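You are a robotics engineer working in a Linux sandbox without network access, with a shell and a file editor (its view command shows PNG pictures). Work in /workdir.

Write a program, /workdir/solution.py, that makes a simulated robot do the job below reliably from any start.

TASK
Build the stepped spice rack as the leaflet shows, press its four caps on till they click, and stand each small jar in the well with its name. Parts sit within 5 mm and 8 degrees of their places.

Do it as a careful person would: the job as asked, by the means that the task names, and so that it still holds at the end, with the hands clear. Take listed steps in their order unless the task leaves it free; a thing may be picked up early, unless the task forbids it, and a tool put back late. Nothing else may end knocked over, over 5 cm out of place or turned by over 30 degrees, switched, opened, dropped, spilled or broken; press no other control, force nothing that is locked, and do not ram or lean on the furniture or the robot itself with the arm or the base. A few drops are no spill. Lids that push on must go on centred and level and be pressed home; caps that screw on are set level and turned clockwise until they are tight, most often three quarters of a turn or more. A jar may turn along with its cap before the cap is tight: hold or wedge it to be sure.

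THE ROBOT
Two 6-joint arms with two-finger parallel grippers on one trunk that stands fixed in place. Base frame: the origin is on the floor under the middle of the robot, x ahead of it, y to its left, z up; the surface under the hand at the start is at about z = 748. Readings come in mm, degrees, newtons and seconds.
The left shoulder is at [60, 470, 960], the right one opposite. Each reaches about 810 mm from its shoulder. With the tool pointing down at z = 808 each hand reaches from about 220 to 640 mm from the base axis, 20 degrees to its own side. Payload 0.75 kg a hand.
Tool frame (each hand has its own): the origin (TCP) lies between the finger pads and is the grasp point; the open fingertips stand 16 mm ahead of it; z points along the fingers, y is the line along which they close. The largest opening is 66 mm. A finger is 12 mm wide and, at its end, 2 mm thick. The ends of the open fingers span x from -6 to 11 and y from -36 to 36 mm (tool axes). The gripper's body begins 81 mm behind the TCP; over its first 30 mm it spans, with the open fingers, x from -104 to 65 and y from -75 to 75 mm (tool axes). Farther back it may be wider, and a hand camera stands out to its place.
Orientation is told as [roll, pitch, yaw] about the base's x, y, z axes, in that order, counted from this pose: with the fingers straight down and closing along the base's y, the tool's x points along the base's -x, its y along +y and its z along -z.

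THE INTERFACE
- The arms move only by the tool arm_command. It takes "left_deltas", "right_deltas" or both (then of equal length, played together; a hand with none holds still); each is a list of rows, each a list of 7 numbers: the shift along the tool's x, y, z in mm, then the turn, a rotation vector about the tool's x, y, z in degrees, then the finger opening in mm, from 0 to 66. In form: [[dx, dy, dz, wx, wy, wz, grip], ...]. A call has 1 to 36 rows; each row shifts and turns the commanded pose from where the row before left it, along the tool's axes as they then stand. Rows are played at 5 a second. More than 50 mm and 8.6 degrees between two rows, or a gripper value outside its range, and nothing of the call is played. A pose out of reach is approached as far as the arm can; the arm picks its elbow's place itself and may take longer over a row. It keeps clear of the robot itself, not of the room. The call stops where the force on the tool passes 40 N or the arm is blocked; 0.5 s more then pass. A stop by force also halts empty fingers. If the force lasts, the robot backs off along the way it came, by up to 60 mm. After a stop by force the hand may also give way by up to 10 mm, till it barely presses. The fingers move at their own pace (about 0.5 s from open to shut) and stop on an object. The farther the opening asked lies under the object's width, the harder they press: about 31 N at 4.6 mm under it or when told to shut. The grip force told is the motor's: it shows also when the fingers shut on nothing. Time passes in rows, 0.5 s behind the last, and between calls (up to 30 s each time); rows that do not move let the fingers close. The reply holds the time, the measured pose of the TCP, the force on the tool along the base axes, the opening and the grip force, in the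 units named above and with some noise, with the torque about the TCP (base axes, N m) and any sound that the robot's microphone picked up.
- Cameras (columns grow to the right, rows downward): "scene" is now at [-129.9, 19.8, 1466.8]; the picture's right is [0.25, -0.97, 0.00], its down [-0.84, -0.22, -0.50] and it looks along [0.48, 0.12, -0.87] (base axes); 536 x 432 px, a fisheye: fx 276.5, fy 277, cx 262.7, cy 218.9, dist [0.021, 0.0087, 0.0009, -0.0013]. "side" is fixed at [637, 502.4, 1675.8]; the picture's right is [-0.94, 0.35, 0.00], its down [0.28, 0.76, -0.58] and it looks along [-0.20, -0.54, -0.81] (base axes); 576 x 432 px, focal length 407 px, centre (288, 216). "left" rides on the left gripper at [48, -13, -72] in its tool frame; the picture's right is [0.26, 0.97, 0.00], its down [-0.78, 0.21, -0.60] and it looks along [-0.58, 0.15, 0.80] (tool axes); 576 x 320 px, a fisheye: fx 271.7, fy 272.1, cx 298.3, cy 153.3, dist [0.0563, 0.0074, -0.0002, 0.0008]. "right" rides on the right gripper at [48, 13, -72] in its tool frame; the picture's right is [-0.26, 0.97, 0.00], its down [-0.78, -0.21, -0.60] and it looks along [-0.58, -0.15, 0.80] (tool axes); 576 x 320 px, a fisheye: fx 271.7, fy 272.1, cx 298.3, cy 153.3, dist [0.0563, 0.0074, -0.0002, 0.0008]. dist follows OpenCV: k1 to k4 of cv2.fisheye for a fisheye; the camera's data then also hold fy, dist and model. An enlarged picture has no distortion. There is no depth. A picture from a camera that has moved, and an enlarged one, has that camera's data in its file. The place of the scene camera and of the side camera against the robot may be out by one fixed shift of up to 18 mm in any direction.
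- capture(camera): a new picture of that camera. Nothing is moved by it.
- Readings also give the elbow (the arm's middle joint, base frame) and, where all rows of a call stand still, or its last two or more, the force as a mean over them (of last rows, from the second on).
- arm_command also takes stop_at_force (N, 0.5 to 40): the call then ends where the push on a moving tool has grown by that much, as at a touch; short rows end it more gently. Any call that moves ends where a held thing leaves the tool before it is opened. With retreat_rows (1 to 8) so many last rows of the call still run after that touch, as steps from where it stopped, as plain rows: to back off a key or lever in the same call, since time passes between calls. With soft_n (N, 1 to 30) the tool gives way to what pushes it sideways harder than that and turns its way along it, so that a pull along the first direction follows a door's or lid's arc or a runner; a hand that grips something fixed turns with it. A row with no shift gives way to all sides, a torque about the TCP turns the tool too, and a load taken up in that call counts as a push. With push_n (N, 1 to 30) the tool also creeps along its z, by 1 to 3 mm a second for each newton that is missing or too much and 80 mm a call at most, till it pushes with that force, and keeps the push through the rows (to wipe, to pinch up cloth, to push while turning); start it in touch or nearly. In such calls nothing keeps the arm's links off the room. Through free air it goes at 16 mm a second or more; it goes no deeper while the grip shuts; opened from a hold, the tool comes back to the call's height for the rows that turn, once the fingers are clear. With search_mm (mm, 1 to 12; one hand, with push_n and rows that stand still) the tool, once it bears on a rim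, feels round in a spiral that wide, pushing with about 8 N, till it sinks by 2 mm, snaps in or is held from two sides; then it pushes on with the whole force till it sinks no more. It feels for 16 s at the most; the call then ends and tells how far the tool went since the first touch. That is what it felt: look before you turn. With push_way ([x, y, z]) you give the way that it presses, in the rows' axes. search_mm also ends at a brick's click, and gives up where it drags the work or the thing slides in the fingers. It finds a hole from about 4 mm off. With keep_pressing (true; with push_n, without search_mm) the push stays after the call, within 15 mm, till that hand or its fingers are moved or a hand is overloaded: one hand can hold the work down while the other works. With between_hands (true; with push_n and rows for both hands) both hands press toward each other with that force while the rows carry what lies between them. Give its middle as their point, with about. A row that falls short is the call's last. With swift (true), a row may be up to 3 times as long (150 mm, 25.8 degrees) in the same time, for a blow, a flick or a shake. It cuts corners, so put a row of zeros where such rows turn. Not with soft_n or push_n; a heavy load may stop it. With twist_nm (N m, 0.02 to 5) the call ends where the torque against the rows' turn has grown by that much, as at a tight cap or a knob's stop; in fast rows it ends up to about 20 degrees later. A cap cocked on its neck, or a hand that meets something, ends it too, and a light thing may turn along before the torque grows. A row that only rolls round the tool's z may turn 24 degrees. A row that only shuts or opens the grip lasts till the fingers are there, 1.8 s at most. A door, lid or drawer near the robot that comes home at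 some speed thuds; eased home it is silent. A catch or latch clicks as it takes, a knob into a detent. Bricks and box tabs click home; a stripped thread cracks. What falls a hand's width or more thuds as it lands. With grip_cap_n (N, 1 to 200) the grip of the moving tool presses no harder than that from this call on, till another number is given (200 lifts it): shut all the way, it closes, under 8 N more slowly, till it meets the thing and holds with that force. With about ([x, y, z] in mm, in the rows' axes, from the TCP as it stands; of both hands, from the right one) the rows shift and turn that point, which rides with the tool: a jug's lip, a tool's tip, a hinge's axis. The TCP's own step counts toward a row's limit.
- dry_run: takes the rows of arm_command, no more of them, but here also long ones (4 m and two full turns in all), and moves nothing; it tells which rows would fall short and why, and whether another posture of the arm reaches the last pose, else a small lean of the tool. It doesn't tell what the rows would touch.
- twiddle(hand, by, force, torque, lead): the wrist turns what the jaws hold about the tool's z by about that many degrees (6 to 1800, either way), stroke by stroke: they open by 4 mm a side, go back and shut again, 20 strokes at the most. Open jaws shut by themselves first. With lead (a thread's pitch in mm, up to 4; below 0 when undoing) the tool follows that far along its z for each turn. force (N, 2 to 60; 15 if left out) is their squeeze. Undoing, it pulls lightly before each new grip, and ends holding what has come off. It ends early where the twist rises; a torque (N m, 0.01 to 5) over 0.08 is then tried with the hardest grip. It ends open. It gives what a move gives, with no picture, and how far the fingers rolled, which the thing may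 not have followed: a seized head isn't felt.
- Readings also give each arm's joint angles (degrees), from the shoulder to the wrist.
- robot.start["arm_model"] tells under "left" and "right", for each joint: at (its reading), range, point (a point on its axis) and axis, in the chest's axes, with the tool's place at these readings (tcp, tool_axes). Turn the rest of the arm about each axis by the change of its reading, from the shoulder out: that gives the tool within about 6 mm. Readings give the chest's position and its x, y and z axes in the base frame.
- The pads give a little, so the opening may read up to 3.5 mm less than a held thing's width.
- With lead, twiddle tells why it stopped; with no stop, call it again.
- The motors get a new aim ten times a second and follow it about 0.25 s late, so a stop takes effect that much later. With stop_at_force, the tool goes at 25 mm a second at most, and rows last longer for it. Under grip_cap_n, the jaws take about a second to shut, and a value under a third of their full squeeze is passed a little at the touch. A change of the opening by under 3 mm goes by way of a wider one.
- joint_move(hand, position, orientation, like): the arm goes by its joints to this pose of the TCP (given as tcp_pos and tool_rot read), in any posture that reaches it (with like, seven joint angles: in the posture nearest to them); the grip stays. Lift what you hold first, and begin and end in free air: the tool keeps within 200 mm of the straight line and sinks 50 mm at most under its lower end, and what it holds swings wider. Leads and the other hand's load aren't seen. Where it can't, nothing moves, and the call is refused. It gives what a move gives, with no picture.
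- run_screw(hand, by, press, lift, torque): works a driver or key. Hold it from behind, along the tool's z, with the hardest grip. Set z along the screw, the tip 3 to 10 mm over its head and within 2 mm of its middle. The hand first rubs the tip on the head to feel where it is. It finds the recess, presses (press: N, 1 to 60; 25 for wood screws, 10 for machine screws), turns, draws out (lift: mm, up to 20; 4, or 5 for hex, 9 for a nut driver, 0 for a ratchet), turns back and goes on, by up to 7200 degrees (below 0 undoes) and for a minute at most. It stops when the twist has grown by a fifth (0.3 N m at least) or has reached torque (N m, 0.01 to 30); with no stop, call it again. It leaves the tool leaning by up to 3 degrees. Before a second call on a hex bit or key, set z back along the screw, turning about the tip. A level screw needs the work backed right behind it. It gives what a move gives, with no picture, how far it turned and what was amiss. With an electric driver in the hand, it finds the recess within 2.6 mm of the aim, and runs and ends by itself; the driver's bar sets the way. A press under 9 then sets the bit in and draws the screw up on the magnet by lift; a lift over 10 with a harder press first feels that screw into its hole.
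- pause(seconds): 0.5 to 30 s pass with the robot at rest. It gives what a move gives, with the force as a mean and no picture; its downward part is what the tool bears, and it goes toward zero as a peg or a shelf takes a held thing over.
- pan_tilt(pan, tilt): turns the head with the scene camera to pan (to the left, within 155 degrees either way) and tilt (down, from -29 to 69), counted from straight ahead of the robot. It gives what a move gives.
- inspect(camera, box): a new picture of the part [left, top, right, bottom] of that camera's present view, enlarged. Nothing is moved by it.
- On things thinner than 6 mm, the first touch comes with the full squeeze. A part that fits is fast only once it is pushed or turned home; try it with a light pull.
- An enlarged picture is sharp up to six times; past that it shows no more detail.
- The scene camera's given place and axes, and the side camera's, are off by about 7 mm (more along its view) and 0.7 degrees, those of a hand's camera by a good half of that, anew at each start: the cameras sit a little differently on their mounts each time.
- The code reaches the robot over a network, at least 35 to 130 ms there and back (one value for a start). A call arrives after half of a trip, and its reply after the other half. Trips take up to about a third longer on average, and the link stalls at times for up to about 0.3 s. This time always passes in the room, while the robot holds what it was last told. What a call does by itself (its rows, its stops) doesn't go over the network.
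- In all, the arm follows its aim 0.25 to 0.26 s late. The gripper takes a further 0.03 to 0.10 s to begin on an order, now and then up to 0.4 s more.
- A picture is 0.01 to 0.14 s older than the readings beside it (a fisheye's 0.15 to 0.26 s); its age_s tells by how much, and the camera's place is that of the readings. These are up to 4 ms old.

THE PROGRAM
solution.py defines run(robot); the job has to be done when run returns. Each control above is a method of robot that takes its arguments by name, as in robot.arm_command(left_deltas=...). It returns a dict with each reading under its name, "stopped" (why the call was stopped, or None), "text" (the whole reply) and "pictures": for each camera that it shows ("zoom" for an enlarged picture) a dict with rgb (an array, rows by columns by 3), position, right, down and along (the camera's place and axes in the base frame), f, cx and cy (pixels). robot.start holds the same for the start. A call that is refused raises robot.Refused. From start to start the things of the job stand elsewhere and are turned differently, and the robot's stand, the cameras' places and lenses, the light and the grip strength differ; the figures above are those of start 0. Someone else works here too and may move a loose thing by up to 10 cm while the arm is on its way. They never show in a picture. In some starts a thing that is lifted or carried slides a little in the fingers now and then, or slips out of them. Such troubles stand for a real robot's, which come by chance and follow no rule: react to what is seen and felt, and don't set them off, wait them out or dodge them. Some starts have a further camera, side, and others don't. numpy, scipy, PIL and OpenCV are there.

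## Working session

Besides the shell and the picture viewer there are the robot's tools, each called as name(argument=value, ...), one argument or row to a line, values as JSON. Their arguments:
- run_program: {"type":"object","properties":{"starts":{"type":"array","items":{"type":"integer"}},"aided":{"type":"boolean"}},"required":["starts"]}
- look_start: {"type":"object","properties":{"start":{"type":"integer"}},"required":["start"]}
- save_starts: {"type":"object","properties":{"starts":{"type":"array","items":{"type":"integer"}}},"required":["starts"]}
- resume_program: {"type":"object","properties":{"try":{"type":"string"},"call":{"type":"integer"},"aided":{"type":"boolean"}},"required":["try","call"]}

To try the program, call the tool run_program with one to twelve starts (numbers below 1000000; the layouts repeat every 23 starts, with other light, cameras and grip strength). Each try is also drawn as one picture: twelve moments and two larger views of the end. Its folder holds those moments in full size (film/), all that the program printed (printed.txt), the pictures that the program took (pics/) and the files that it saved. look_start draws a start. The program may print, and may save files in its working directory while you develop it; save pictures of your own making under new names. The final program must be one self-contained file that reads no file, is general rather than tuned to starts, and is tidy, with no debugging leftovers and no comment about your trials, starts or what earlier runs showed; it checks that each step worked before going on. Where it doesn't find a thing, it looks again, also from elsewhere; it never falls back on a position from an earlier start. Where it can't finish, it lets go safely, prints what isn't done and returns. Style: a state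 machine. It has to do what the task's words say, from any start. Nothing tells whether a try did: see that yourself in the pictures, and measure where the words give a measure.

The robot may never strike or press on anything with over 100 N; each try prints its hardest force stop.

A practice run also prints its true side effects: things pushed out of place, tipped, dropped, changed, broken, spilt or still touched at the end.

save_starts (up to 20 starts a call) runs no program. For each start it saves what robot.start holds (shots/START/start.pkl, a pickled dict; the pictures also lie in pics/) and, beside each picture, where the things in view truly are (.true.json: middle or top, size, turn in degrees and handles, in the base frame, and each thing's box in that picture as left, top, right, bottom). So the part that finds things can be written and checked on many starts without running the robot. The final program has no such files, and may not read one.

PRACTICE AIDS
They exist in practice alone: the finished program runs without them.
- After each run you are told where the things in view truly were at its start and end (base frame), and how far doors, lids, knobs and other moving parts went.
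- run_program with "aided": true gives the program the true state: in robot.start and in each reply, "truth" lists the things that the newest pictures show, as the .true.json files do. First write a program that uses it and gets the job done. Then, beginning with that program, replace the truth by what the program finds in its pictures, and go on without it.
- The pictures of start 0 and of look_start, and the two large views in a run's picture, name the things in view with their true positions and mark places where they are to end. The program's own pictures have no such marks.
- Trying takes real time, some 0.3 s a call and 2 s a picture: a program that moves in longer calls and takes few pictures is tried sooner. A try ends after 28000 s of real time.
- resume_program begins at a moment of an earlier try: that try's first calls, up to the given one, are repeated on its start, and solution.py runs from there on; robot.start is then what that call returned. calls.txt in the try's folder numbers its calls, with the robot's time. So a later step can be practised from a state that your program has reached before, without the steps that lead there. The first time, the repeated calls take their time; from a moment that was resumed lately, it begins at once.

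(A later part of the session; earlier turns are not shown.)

```bash
cd /workdir; wc -l dev/parts/*.py dev/*.py; ls runs | tail -20
```

```text
    98 dev/parts/p10_geometry.py
    94 dev/parts/p20_kinematics.py
   150 dev/parts/p30_shapes.py
   140 dev/parts/p35_kit.py
   261 dev/parts/p40_fitting.py
    43 dev/parts/p45_gripper.py
   230 dev/parts/p50_arm.py
    97 dev/parts/p55_plan.py
   237 dev/parts/p57_finder.py
   227 dev/parts/p70_planning.py
   245 dev/parts/p75_world.py
    44 dev/data.py
    36 dev/exp.py
    43 dev/kitparam.py
     4 dev/lib.py
     9 dev/lst.py
    15 dev/mont.py
    15 dev/plot.py
    32 dev/raw.py
    13 dev/t1.py
     8 dev/t10.py
    27 dev/t11.py
    21 dev/t12.py
    45 dev/t13.py
    20 dev/t14.py
    13 dev/t15.py
     9 dev/t16.py
    13 dev/t17.py
    11 dev/t18.py
    35 dev/t19.py
    25 dev/t2.py
    29 dev/t20.py
    11 dev/t21.py
    16 dev/t22.py
    17 dev/t23.py
    24 dev/t24.py
    14 dev/t3.py
     9 dev/t4.py
    26 dev/t5.py
    37 dev/t6.py
    37 dev/t6b.py
    14 dev/t7.py
    20 dev/t8.py
    13 dev/t9.py
    27 dev/viz.py
  2554 total
018_start9
019_start11
019_start12
019_start14
019_start15
019_start16
019_start19
019_start20
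020_start17
020_start18
020_start21
020_start22
021_start23
021_start24
021_start26
021_start29
022_start0
022_start13
022_start4
022_start6
```

```bash
cd /workdir; cat dev/parts/p10_geometry.py dev/parts/p20_kinematics.py dev/parts/p30_shapes.py
```

```text
import itertools
import math
import time

import cv2
import numpy as np
from scipy.optimize import linear_sum_assignment
from scipy.spatial import ConvexHull
from scipy.spatial.transform import Rotation

# ----------------------------------------------------------------------------------------------
# Rigid poses (4 x 4 matrices, millimetres)
# ----------------------------------------------------------------------------------------------

UP = np.array([0.0, 0.0, 1.0])
FINGERS_DOWN = np.diag([-1.0, 1.0, -1.0])


LOGFILE = [None]  # DEV


def log(*words):  # DEV
    if LOGFILE[0]:  # DEV
        print(*words, file=LOGFILE[0], flush=True)  # DEV


def unit(v):
    v = np.asarray(v, float)
    return v / np.maximum(np.linalg.norm(v, axis=-1, keepdims=True), 1e-12)


def length(v):
    return float(np.linalg.norm(v))


def wrap(degrees):
    return (degrees + 180.0) % 360.0 - 180.0


def rotation(vector):
    """Rotation matrix of a rotation vector in degrees."""
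    return cv2.Rodrigues(np.radians(np.asarray(vector, float)))[0]


def rotation_vector(matrix):
    return np.degrees(Rotation.from_matrix(matrix).as_rotvec())


def pose(position=(0, 0, 0), axes=None):
    result = np.eye(4)
    result[:3, 3] = position
    if axes is not None:
        result[:3, :3] = axes
    return result


def flat_pose(x, y, z, yaw):
    return pose((x, y, z), rotation((0, 0, yaw)))


def inverse(frame):
    return pose(-frame[:3, :3].T @ frame[:3, 3], frame[:3, :3].T)


def place(frame, points):
    return np.asarray(points, float) @ frame[:3, :3].T + frame[:3, 3]


def shifted(frame, offset):
    return pose(frame[:3, 3] + offset, frame[:3, :3])


def nudged(frame, twist, centre=None):
    """The frame shifted by twist[:3] and turned by twist[3:] about a centre, in world axes."""
    centre = frame[:3, 3] if centre is None else centre
    turn = rotation(twist[3:])
    return pose(centre + twist[:3] + turn @ (frame[:3, 3] - centre), turn @ frame[:3, :3])


def twist_between(start, end):
    """The twist for which nudged(start, twist) is end."""
    return np.r_[end[:3, 3] - start[:3, 3], rotation_vector(end[:3, :3] @ start[:3, :3].T)]


def yaw_of(frame):
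    return math.degrees(math.atan2(frame[1, 0], frame[0, 0]))


def lean_of(frame):
    """Degrees between the frame's z axis and the vertical."""
    return math.degrees(math.acos(np.clip(frame[2, 2], -1.0, 1.0)))


def tool_axes(heading, tilt=0.0):
    """Fingers down, then tilted forward toward the heading; the hand camera trails behind."""
    return rotation((0, 0, heading)) @ rotation((0, -tilt, 0)) @ FINGERS_DOWN


# ----------------------------------------------------------------------------------------------
# Arm kinematics
# ----------------------------------------------------------------------------------------------

HANDS = ("left", "right")
UPPER_ARM = np.array([60.0, 0.0, 300.0])
FOREARM = 300.0
WRIST_TO_TCP = 200.0


def about_y(degrees):
    c, s = math.cos(math.radians(degrees)), math.sin(math.radians(degrees))
    return np.array([[c, 0.0, s], [0.0, 1.0, 0.0], [-s, 0.0, c]])


def about_z(degrees):
    c, s = math.cos(math.radians(degrees)), math.sin(math.radians(degrees))
    return np.array([[c, -s, 0.0], [s, c, 0.0], [0.0, 0.0, 1.0]])


class Linkage:
    """One arm: waist, shoulder, elbow, forearm roll, wrist pitch and tool roll, in degrees."""

    def __init__(self, shoulder, mirrored):
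        self.shoulder = np.asarray(shoulder, float)
        self.sign = -1.0 if mirrored else 1.0

    def chain(self, q):
        """Tool pose, a point on each joint's axis, and each axis."""
        s = self.sign
        waist = about_z(s * q[0])
        upper = waist @ about_y(q[1])
        fore = upper @ about_y(q[2])
        rolled = fore @ about_z(s * q[3])
        hand = rolled @ about_y(q[4])
        elbow = self.shoulder + upper @ UPPER_ARM
        wrist = elbow + FOREARM * fore[:, 2]
        tool = pose(wrist + WRIST_TO_TCP * hand[:, 2], hand @ about_z(s * q[5]))
        points = np.array([self.shoulder, self.shoulder, elbow, wrist, wrist, wrist])
        axes = np.array([s * UP, waist[:, 1], waist[:, 1], s * fore[:, 2], rolled[:, 1],
                         s * hand[:, 2]])
        return tool, points, axes

    def forward(self, q):
        return self.chain(q)[0]

    def elbow(self, q):
        """The elbow's position for many postures at once."""
        azimuth = np.radians(self.sign * q[:, 0])
        slope = np.radians(q[:, 1]) + math.atan2(UPPER_ARM[0], UPPER_ARM[2])
        return self.shoulder + length(UPPER_ARM) * np.c_[
            np.sin(slope) * np.cos(azimuth), np.sin(slope) * np.sin(azimuth), np.cos(slope)]

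    def jacobian(self, q, point=None):
        """Twist (mm, degrees) of a point that rides with the tool, for one degree of each joint."""
        tool, points, axes = self.chain(q)
        point = tool[:3, 3] if point is None else point
        return np.vstack([np.radians(np.cross(axes, point - points)).T, axes.T])

    def weight(self, q):
        """Torque of the arm's own weight on each joint, in N m."""
        tool, points, axes = self.chain(q)
        centres = ((points[1] + points[2]) / 2, 0.45 * points[2] + 0.55 * points[3],
                   place(tool, (-10.0, 0.0, -120.0)))
        torque = np.zeros(6)
        for centre, newtons, joints in zip(centres, (7.8, 6.9, 8.8), (2, 3, 6)):
            lever = (centre - points[:joints]) / 1000.0
            torque[:joints] += newtons * (lever[:, 0] * axes[:joints, 1]
                                          - lever[:, 1] * axes[:joints, 0])
        return torque

    def solve(self, tool):
        """Joint angles of the elbow-up posture for one pose or many; NaN where out of reach."""
        reach = tool[..., :3, 3] - WRIST_TO_TCP * tool[..., :3, 2] - self.shoulder
        span, upper = np.linalg.norm(reach, axis=-1), length(UPPER_ARM)
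        span = np.where((span > 60.0) & (span < upper + FOREARM), span, np.nan)
        azimuth = np.arctan2(reach[..., 1], reach[..., 0])
        slope = np.arctan2(np.hypot(reach[..., 0], reach[..., 1]), reach[..., 2])
        bend = np.arccos((span**2 - upper**2 - FOREARM**2) / (2 * upper * FOREARM))
        rise = np.arccos((span**2 + upper**2 - FOREARM**2) / (2 * span * upper))
        crook, dip = math.atan2(UPPER_ARM[0], UPPER_ARM[2]), slope - rise + bend
        out = np.stack([np.cos(azimuth), np.sin(azimuth), 0.0 * azimuth], axis=-1)
        sine, cosine = np.sin(dip)[..., None], np.cos(dip)[..., None]
        forearm = np.stack([cosine * out - sine * UP, np.cross(UP, out), sine * out + cosine * UP],
                           axis=-2)
        wrist = forearm @ tool[..., :3, :3]
        pitch = np.arccos(np.clip(wrist[..., 2, 2], -1.0, 1.0))
        twist = np.arctan2(wrist[..., 1, 2], wrist[..., 0, 2])
        roll = np.arctan2(wrist[..., 2, 1], -wrist[..., 2, 0])
        s = self.sign
        return np.degrees(np.stack([s * azimuth, slope - rise - crook, bend + crook, s * twist,
                                    pitch, s * roll], axis=-1))


# ----------------------------------------------------------------------------------------------
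# Shapes: convex solids (for sight lines and clearance) and the outlines that a camera sees
# ----------------------------------------------------------------------------------------------

class Shape:
    """A body made of boxes, convex hulls and solids of revolution about z, in its own frame."""

    def __init__(self):
        self.boxes, self.drums, self.hulls = [], [], []
        self.lines, self.rings, self.turned = [], [], []

    def box(self, low, high, outlined=True):
        low, high = np.array(low, float), np.array(high, float)
        self.boxes.append((low, high))
        if outlined:
            self.prism([(low[0], low[2]), (high[0], low[2]), (high[0], high[2]),
                        (low[0], high[2])], low[1], high[1])
        return self

    def prism(self, profile, near, far):
        """Outline of an (x, z) profile drawn out along y."""
        for y in (near, far):
            self.loop([(x, y, z) for x, z in profile])
        self.lines += [(np.array([x, near, z]), np.array([x, far, z])) for x, z in profile]
        return self

    def line(self, *corners):
        corners = np.array(corners, float)
        self.lines += list(zip(corners, corners[1:]))
        return self

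    def loop(self, corners):
        return self.line(*corners, corners[0])

    def drum(self, x, y, radius, bottom, top):
        self.drums.append((x, y, radius, bottom, top))
        return self

    def hull(self, points):
        self.hulls.append(np.unique(ConvexHull(points).equations.round(6), axis=0))
        return self

    def ring(self, x, y, z, radius):
        self.rings.append((np.array([x, y, z], float), radius))
        return self

    def lathe(self, x, y, profile):
        """Silhouette of a (radius, z) profile, given from the bottom up."""
        self.turned += [(np.array([x, y, 0.0]), a, b) for a, b in zip(profile, profile[1:])]
        return self

    def corners(self):
        """For each box and drum, points whose hull it is."""
        angle = np.arange(12) * math.pi / 6
        circle = np.c_[np.cos(angle), np.sin(angle), np.zeros(12)]
        found = [np.array(list(itertools.product(*zip(low, high)))) for low, high in self.boxes]
        return found + [np.vstack([radius * circle + (x, y, z) for z in ends])
                        for x, y, radius, *ends in self.drums]

    def bounds(self):
        lows = [low for low, _ in self.boxes] + [(x - r, y - r, z) for x, y, r, z, _ in self.drums]
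        highs = [top for _, top in self.boxes] + [(x + r, y + r, z) for x, y, r, _, z in self.drums]
        return np.min(lows, axis=0), np.max(highs, axis=0)

    @property
    def middle(self):
        return np.mean(self.bounds(), axis=0)

    def outline(self, eye, focal, pitch):
        """Points about pitch pixels apart on all edges, and half the edge piece at each."""
        lines = list(self.lines)
        for centre, (r0, z0), (r1, z1) in self.turned:
            seen = eye - centre
            distance = math.hypot(seen[0], seen[1])
            facing = (r0 + (seen[2] - z0) * (r1 - r0) / (z1 - z0)) / max(distance, 1e-6)
            if abs(facing) < 1.0:
                for side in (-1.0, 1.0):
                    angle = math.atan2(seen[1], seen[0]) + side * math.acos(facing)
                    out = np.array([math.cos(angle), math.sin(angle), 0.0])
                    lines.append((centre + r0 * out + z0 * UP, centre + r1 * out + z1 * UP))
        points, halves = [np.zeros((0, 3))], [np.zeros((0, 3))]
        if lines:
            starts, ends = np.array(lines).transpose(1, 0, 2)
            away = np.linalg.norm(np.linspace(starts, ends, 3) - eye, axis=2).mean(axis=0)
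            pixels = np.linalg.norm(ends - starts, axis=1) * focal / away
            counts = np.clip(np.rint(pixels / pitch), 1, 60).astype(int)
            pieces = np.repeat((ends - starts) / counts[:, None], counts, axis=0)
            number = np.arange(len(pieces)) - np.repeat(np.cumsum(counts) - counts, counts)
            points.append(np.repeat(starts, counts, axis=0) + (number[:, None] + 0.5) * pieces)
            halves.append(0.38 * pieces)
        for centre, radius in self.rings:
            pixels = radius * focal / length(centre - eye)
            count = int(np.clip(2 * math.pi * pixels / pitch, 10, 48))
            angle = np.arange(count) * 2 * math.pi / count
            out = np.c_[np.cos(angle), np.sin(angle), np.zeros(count)]
            half = radius * min(2.4 / count, math.sqrt(0.5 / pixels))
            points.append(centre + radius * out)
            halves.append(out[:, (1, 0, 2)] * (-half, half, 0.0))
        return np.vstack(points), np.vstack(halves)

    def blocks(self, eye, points, margin):
        """Whether the solids, grown by margin, cut each sight line from the eye to a point."""
        ray = points - eye
        ray = np.where(np.abs(ray) < 1e-9, 1e-9, ray)
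        hit = np.zeros(len(points), bool)
        for low, high in self.boxes:
            t0, t1 = (low - margin - eye) / ray, (high + margin - eye) / ray
            enter, leave = np.minimum(t0, t1).max(axis=1), np.maximum(t0, t1).min(axis=1)
            hit |= (enter < leave) & (enter < 1.0) & (leave > 0.0)
        for faces in self.hulls:
            rate = ray @ faces[:, :3].T + 1e-12
            t = (margin - faces[:, :3] @ eye - faces[:, 3]) / rate
            enter = np.where(rate < 0.0, t, -np.inf).max(axis=1)
            leave = np.where(rate > 0.0, t, np.inf).min(axis=1)
            hit |= (enter < leave) & (enter < 1.0) & (leave > 0.0)
        for x, y, radius, bottom, top in self.drums:
            offset = eye[:2] - (x, y)
            a, b = (ray[:, :2] ** 2).sum(axis=1), ray[:, :2] @ offset
            root = b * b - a * (offset @ offset - (radius + margin) ** 2)
            width = np.sqrt(np.maximum(root, 0.0))
            t0, t1 = (bottom - margin - eye[2]) / ray[:, 2], (top + margin - eye[2]) / ray[:, 2]
            enter = np.maximum((-b - width) / a, np.minimum(t0, t1))
            leave = np.minimum((-b + width) / a, np.maximum(t0, t1))
            hit |= (root > 0.0) & (enter < leave) & (enter < 1.0) & (leave > 0.0)
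        return hit

    def distance(self, points):
        """Signed distance from each point to the solids."""
        nearest = np.full(len(points), np.inf)
        gaps = [np.maximum(low - points, points - high) for low, high in self.boxes]
        gaps += [np.c_[np.hypot(points[:, 0] - x, points[:, 1] - y) - radius,
                       np.maximum(bottom - points[:, 2], points[:, 2] - top)]
                 for x, y, radius, bottom, top in self.drums]
        for gap in gaps:
            outside = np.sqrt((np.maximum(gap, 0.0) ** 2).sum(axis=1))
            nearest = np.minimum(nearest, outside + np.minimum(gap.max(axis=1), 0.0))
        return nearest


class Body:
    """A shape at a pose."""

    def __init__(self, shape, frame, name=""):
        self.shape, self.frame, self.name = shape, frame, name

    @property
    def position(self):
        return self.frame[:3, 3]
```

```bash
cd /workdir; cat dev/parts/p35_kit.py dev/parts/p45_gripper.py
```

```text
# ----------------------------------------------------------------------------------------------
# The kit. Each part's origin is the middle of its underside. In the finished rack x runs from
# the front to the back and y to the left.
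# ----------------------------------------------------------------------------------------------

TABLE_TOP, BOARD_TOP = 748.0, 760.0
BOARD_HALF = np.array([169.7, 429.5])
HOLDERS = ((-105.0, 90.0), (-105.0, -90.0))
PLINTH_HEIGHT, GROOVE_DEPTH = 20.0, 12.0
SIDE_Y = 145.0
LOW_PEG, HIGH_PEG = (-42.4, 30.0), (21.0, 78.0)
PEG_HEIGHT = 24.0
SHELF_THICKNESS, WELL_DEPTH, WELL_PITCH = 14.0, 8.0, 51.0
RAIL_SEAT = (63.5, 105.0)
JAR_RADIUS, JAR_HEIGHT = 20.0, 70.0
CAP_RADIUS, CAP_HEIGHT = 9.0, 18.0
WEIGHTS = {"side": 0.7, "shelf": 1.3, "rail": 0.3, "jar": 0.7, "cap": 0.0}


def plinth_shape():
    shape = Shape().box((-88, -162, 0), (88, 162, PLINTH_HEIGHT))
    for y in (SIDE_Y, -SIDE_Y):
        shape.loop([(x, y + across, PLINTH_HEIGHT) for x, across in
                    ((-75.6, -5.5), (75.6, -5.5), (75.6, 5.5), (-75.6, 5.5))])
    return shape


def side_shape():
    low, high = LOW_PEG[1], HIGH_PEG[1]
    shape = Shape().prism([(-75, 0), (75, 0), (75, 125), (69, 125), (69, 115), (58, 115), (58, 125),
                           (52, 125), (52, high), (-10, high), (-10, low), (-75, low)], -5, 5)
    for front, back, top in ((-75, 75, low), (-10, 75, high), (52, 75, 115), (52, 58, 125),
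                             (69, 75, 125)):
        shape.box((front, -5, 0), (back, 5, top), outlined=False)
    for x, z in (LOW_PEG, HIGH_PEG):
        shape.drum(x, 0, 4.0, z, z + PEG_HEIGHT - 0.5).ring(x, 0, z + PEG_HEIGHT - 0.2, 3.5)
        shape.lathe(x, 0, [(4.0, z), (4.0, z + PEG_HEIGHT - 1.0)])
    return shape


def shelf_shape():
    shape = Shape().box((-28, -156, 0), (28, 156, SHELF_THICKNESS))
    for well in range(-2, 3):
        shape.ring(0, well * WELL_PITCH, SHELF_THICKNESS, 21.0)
    for y in (SIDE_Y, -SIDE_Y):
        shape.ring(0, y, SHELF_THICKNESS, 4.5)
    return shape


def rail_shape():
    inner, outer = SIDE_Y - 5.8, SIDE_Y + 5.8
    shape = Shape()
    for near, far, bottom in ((-158, 158, 10), (-inner, inner, 0), (outer, 158, 0),
                              (-158, -outer, 0)):
        shape.box((-5, near, bottom), (5, far, 20), outlined=False)
    half = [(inner, 0), (inner, 10), (outer, 10), (outer, 0), (158, 0), (158, 20)]
    profile = half + [(-y, z) for y, z in reversed(half)]
    for x in (-5, 5):
        shape.loop([(x, y, z) for y, z in profile])
    shape.lines += [(np.array([-5.0, y, z]), np.array([5.0, y, z])) for y, z in profile]
    return shape


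def jar_shape():
    glass, filling, lid = 18.6, 46.5, 55.5
    shape = Shape().drum(0, 0, glass, 0, lid).drum(0, 0, JAR_RADIUS, lid, JAR_HEIGHT)
    for z, radius in ((JAR_HEIGHT, JAR_RADIUS), (JAR_HEIGHT, 17.6), (lid, JAR_RADIUS),
                      (filling, glass), (1, glass)):
        shape.ring(0, 0, z, radius)
    shape.lathe(0, 0, [(glass, 2), (glass, filling)])
    return shape.lathe(0, 0, [(JAR_RADIUS, lid), (JAR_RADIUS, JAR_HEIGHT)])


def cap_shape():
    shoulder, crown = 13.5, 5.8
    shape = Shape().drum(0, 0, CAP_RADIUS, 0, shoulder).drum(0, 0, crown, 0, CAP_HEIGHT)
    shape.ring(0, 0, CAP_HEIGHT, crown).ring(0, 0, 0, CAP_RADIUS)
    return shape.lathe(0, 0, [(CAP_RADIUS, 0), (CAP_RADIUS, shoulder), (crown + 0.6, CAP_HEIGHT)])


def board_shape():
    """The work board, from the middle of its top, with the two holders for the sides."""
    shape = Shape().box((*-BOARD_HALF, TABLE_TOP - BOARD_TOP), (*BOARD_HALF, 0))
    for x, y in HOLDERS:
        for near in (-16.0, 5.6):
            shape.box((x + near, y - 30, 0), (x + near + 10.4, y + 30, 13))
    return shape


def leaflet_shape():
    """The leaflet on its easel, from the middle of its lower edge."""
    half, depth, height = 212.0, 140.0, 275.0
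    shape = Shape().line((0, -half, 3), (0, half, 3))
    for y in (half, -half):
        shape.line((0, y, 3), (depth / 3, y, height / 3 + 2))
    for step in np.arange(8) / 8:
        shape.box((depth * step + 2, -half, 0), (depth + 20, half, height * step + 3), False)
    return shape


SHAPES = {"plinth": plinth_shape(), "side": side_shape(), "shelf": shelf_shape(),
          "rail": rail_shape(), "jar": jar_shape(), "cap": cap_shape(), "board": board_shape(),
          "leaflet": leaflet_shape()}


class Part(Body):
    """A thing of the job. A loose one may be anywhere; a mounted one rides with the plinth."""

    def __init__(self, kind, frame, name="", shape=None):
        super().__init__(shape or SHAPES[kind], frame, name or kind)
        self.kind = kind
        self.mounted = False

    @property
    def round(self):
        return self.kind in ("jar", "cap")

    @property
    def middle(self):
        return place(self.frame, self.shape.middle)

    @property
    def upright(self):
        return lean_of(self.frame) < 30.0

    def overlaps(self, other):
        """Whether the two reach well into each other."""
        low, high = self.shape.bounds()
        points = box_points(low + 4.0, high - 4.0, 8.0)
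        points = place(inverse(other.frame) @ self.frame, points[self.shape.distance(points) < -3.0])
        return other.kind != "board" and bool((other.shape.distance(points) < -1.0).any())

    def scatter(self, shift, turn):
        """Spread of the pose in world axes, without the idle spin of a round part."""
        scatter = spread(shift, turn)
        if self.round:
            scatter[3:] -= np.outer(self.frame[:3, 2], self.frame[:3, 2]) @ scatter[3:]
        return np.where(np.abs(scatter) > 1e-6, scatter, 0.0)


# ----------------------------------------------------------------------------------------------
# The gripper's form, in tool axes
# ----------------------------------------------------------------------------------------------

FULL_OPENING = 66.0
FINGERTIP = np.array([4.5, 0.0, 16.5])
LINK_RADIUS = 45.0
FINGER_SECTIONS = np.array([  # depth behind the tip, x from, x to, y from, y to
    (0.0, -1.0, 10.5, 0.0, 2.0), (16.0, -6.5, 13.0, 0.0, 8.2), (45.0, -17.0, 18.0, 0.0, 20.0),
    (64.0, -25.0, 30.0, 0.0, 27.0), (92.0, -25.0, 30.0, 0.0, 27.0)])
HAND_BOXES = (((-36, -75, -112), (30, 75, -77)), ((28, -32, -100), (66, 32, -67)),
              ((-114, -25, -140), (-60, 25, -86)), ((-62, -25, -130), (-30, 25, -90)),
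              ((-40, -40, -240), (40, 40, -112)))


def finger_points(opening, depths, across=2):
    """Points around both fingers at these depths behind the tips: (finger, depth, point, xyz)."""
    depths = np.asarray(depths, float)
    x0, x1, y0, y1 = (np.interp(depths, FINGER_SECTIONS[:, 0], column)
                      for column in FINGER_SECTIONS.T[1:])
    points = np.array([[np.c_[x, side * (opening / 2 + y), FINGERTIP[2] - depths]
                        for x in np.linspace(x0, x1, across) for y in (y0, y1)]
                       for side in (1, -1)])
    return points.transpose(0, 2, 1, 3)


def box_points(low, high, pitch):
    """Points about pitch apart on the faces of a box."""
    ticks = [np.linspace(a, b, math.ceil((b - a) / pitch) + 1) for a, b in zip(low, high)]
    grid = np.stack(np.meshgrid(*ticks), axis=-1).reshape(-1, 3)
    return grid[((grid == low) | (grid == high)).any(axis=1)]


def gripper_shape(opening, boxes):
    shape = Shape()
    for finger in finger_points(opening, FINGER_SECTIONS[:, 0]):
        for near, far in zip(finger, finger[1:]):
            shape.hull(np.vstack([near, far]))
    for low, high in boxes:
        shape.box(low, high, outlined=False)
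    return shape
```

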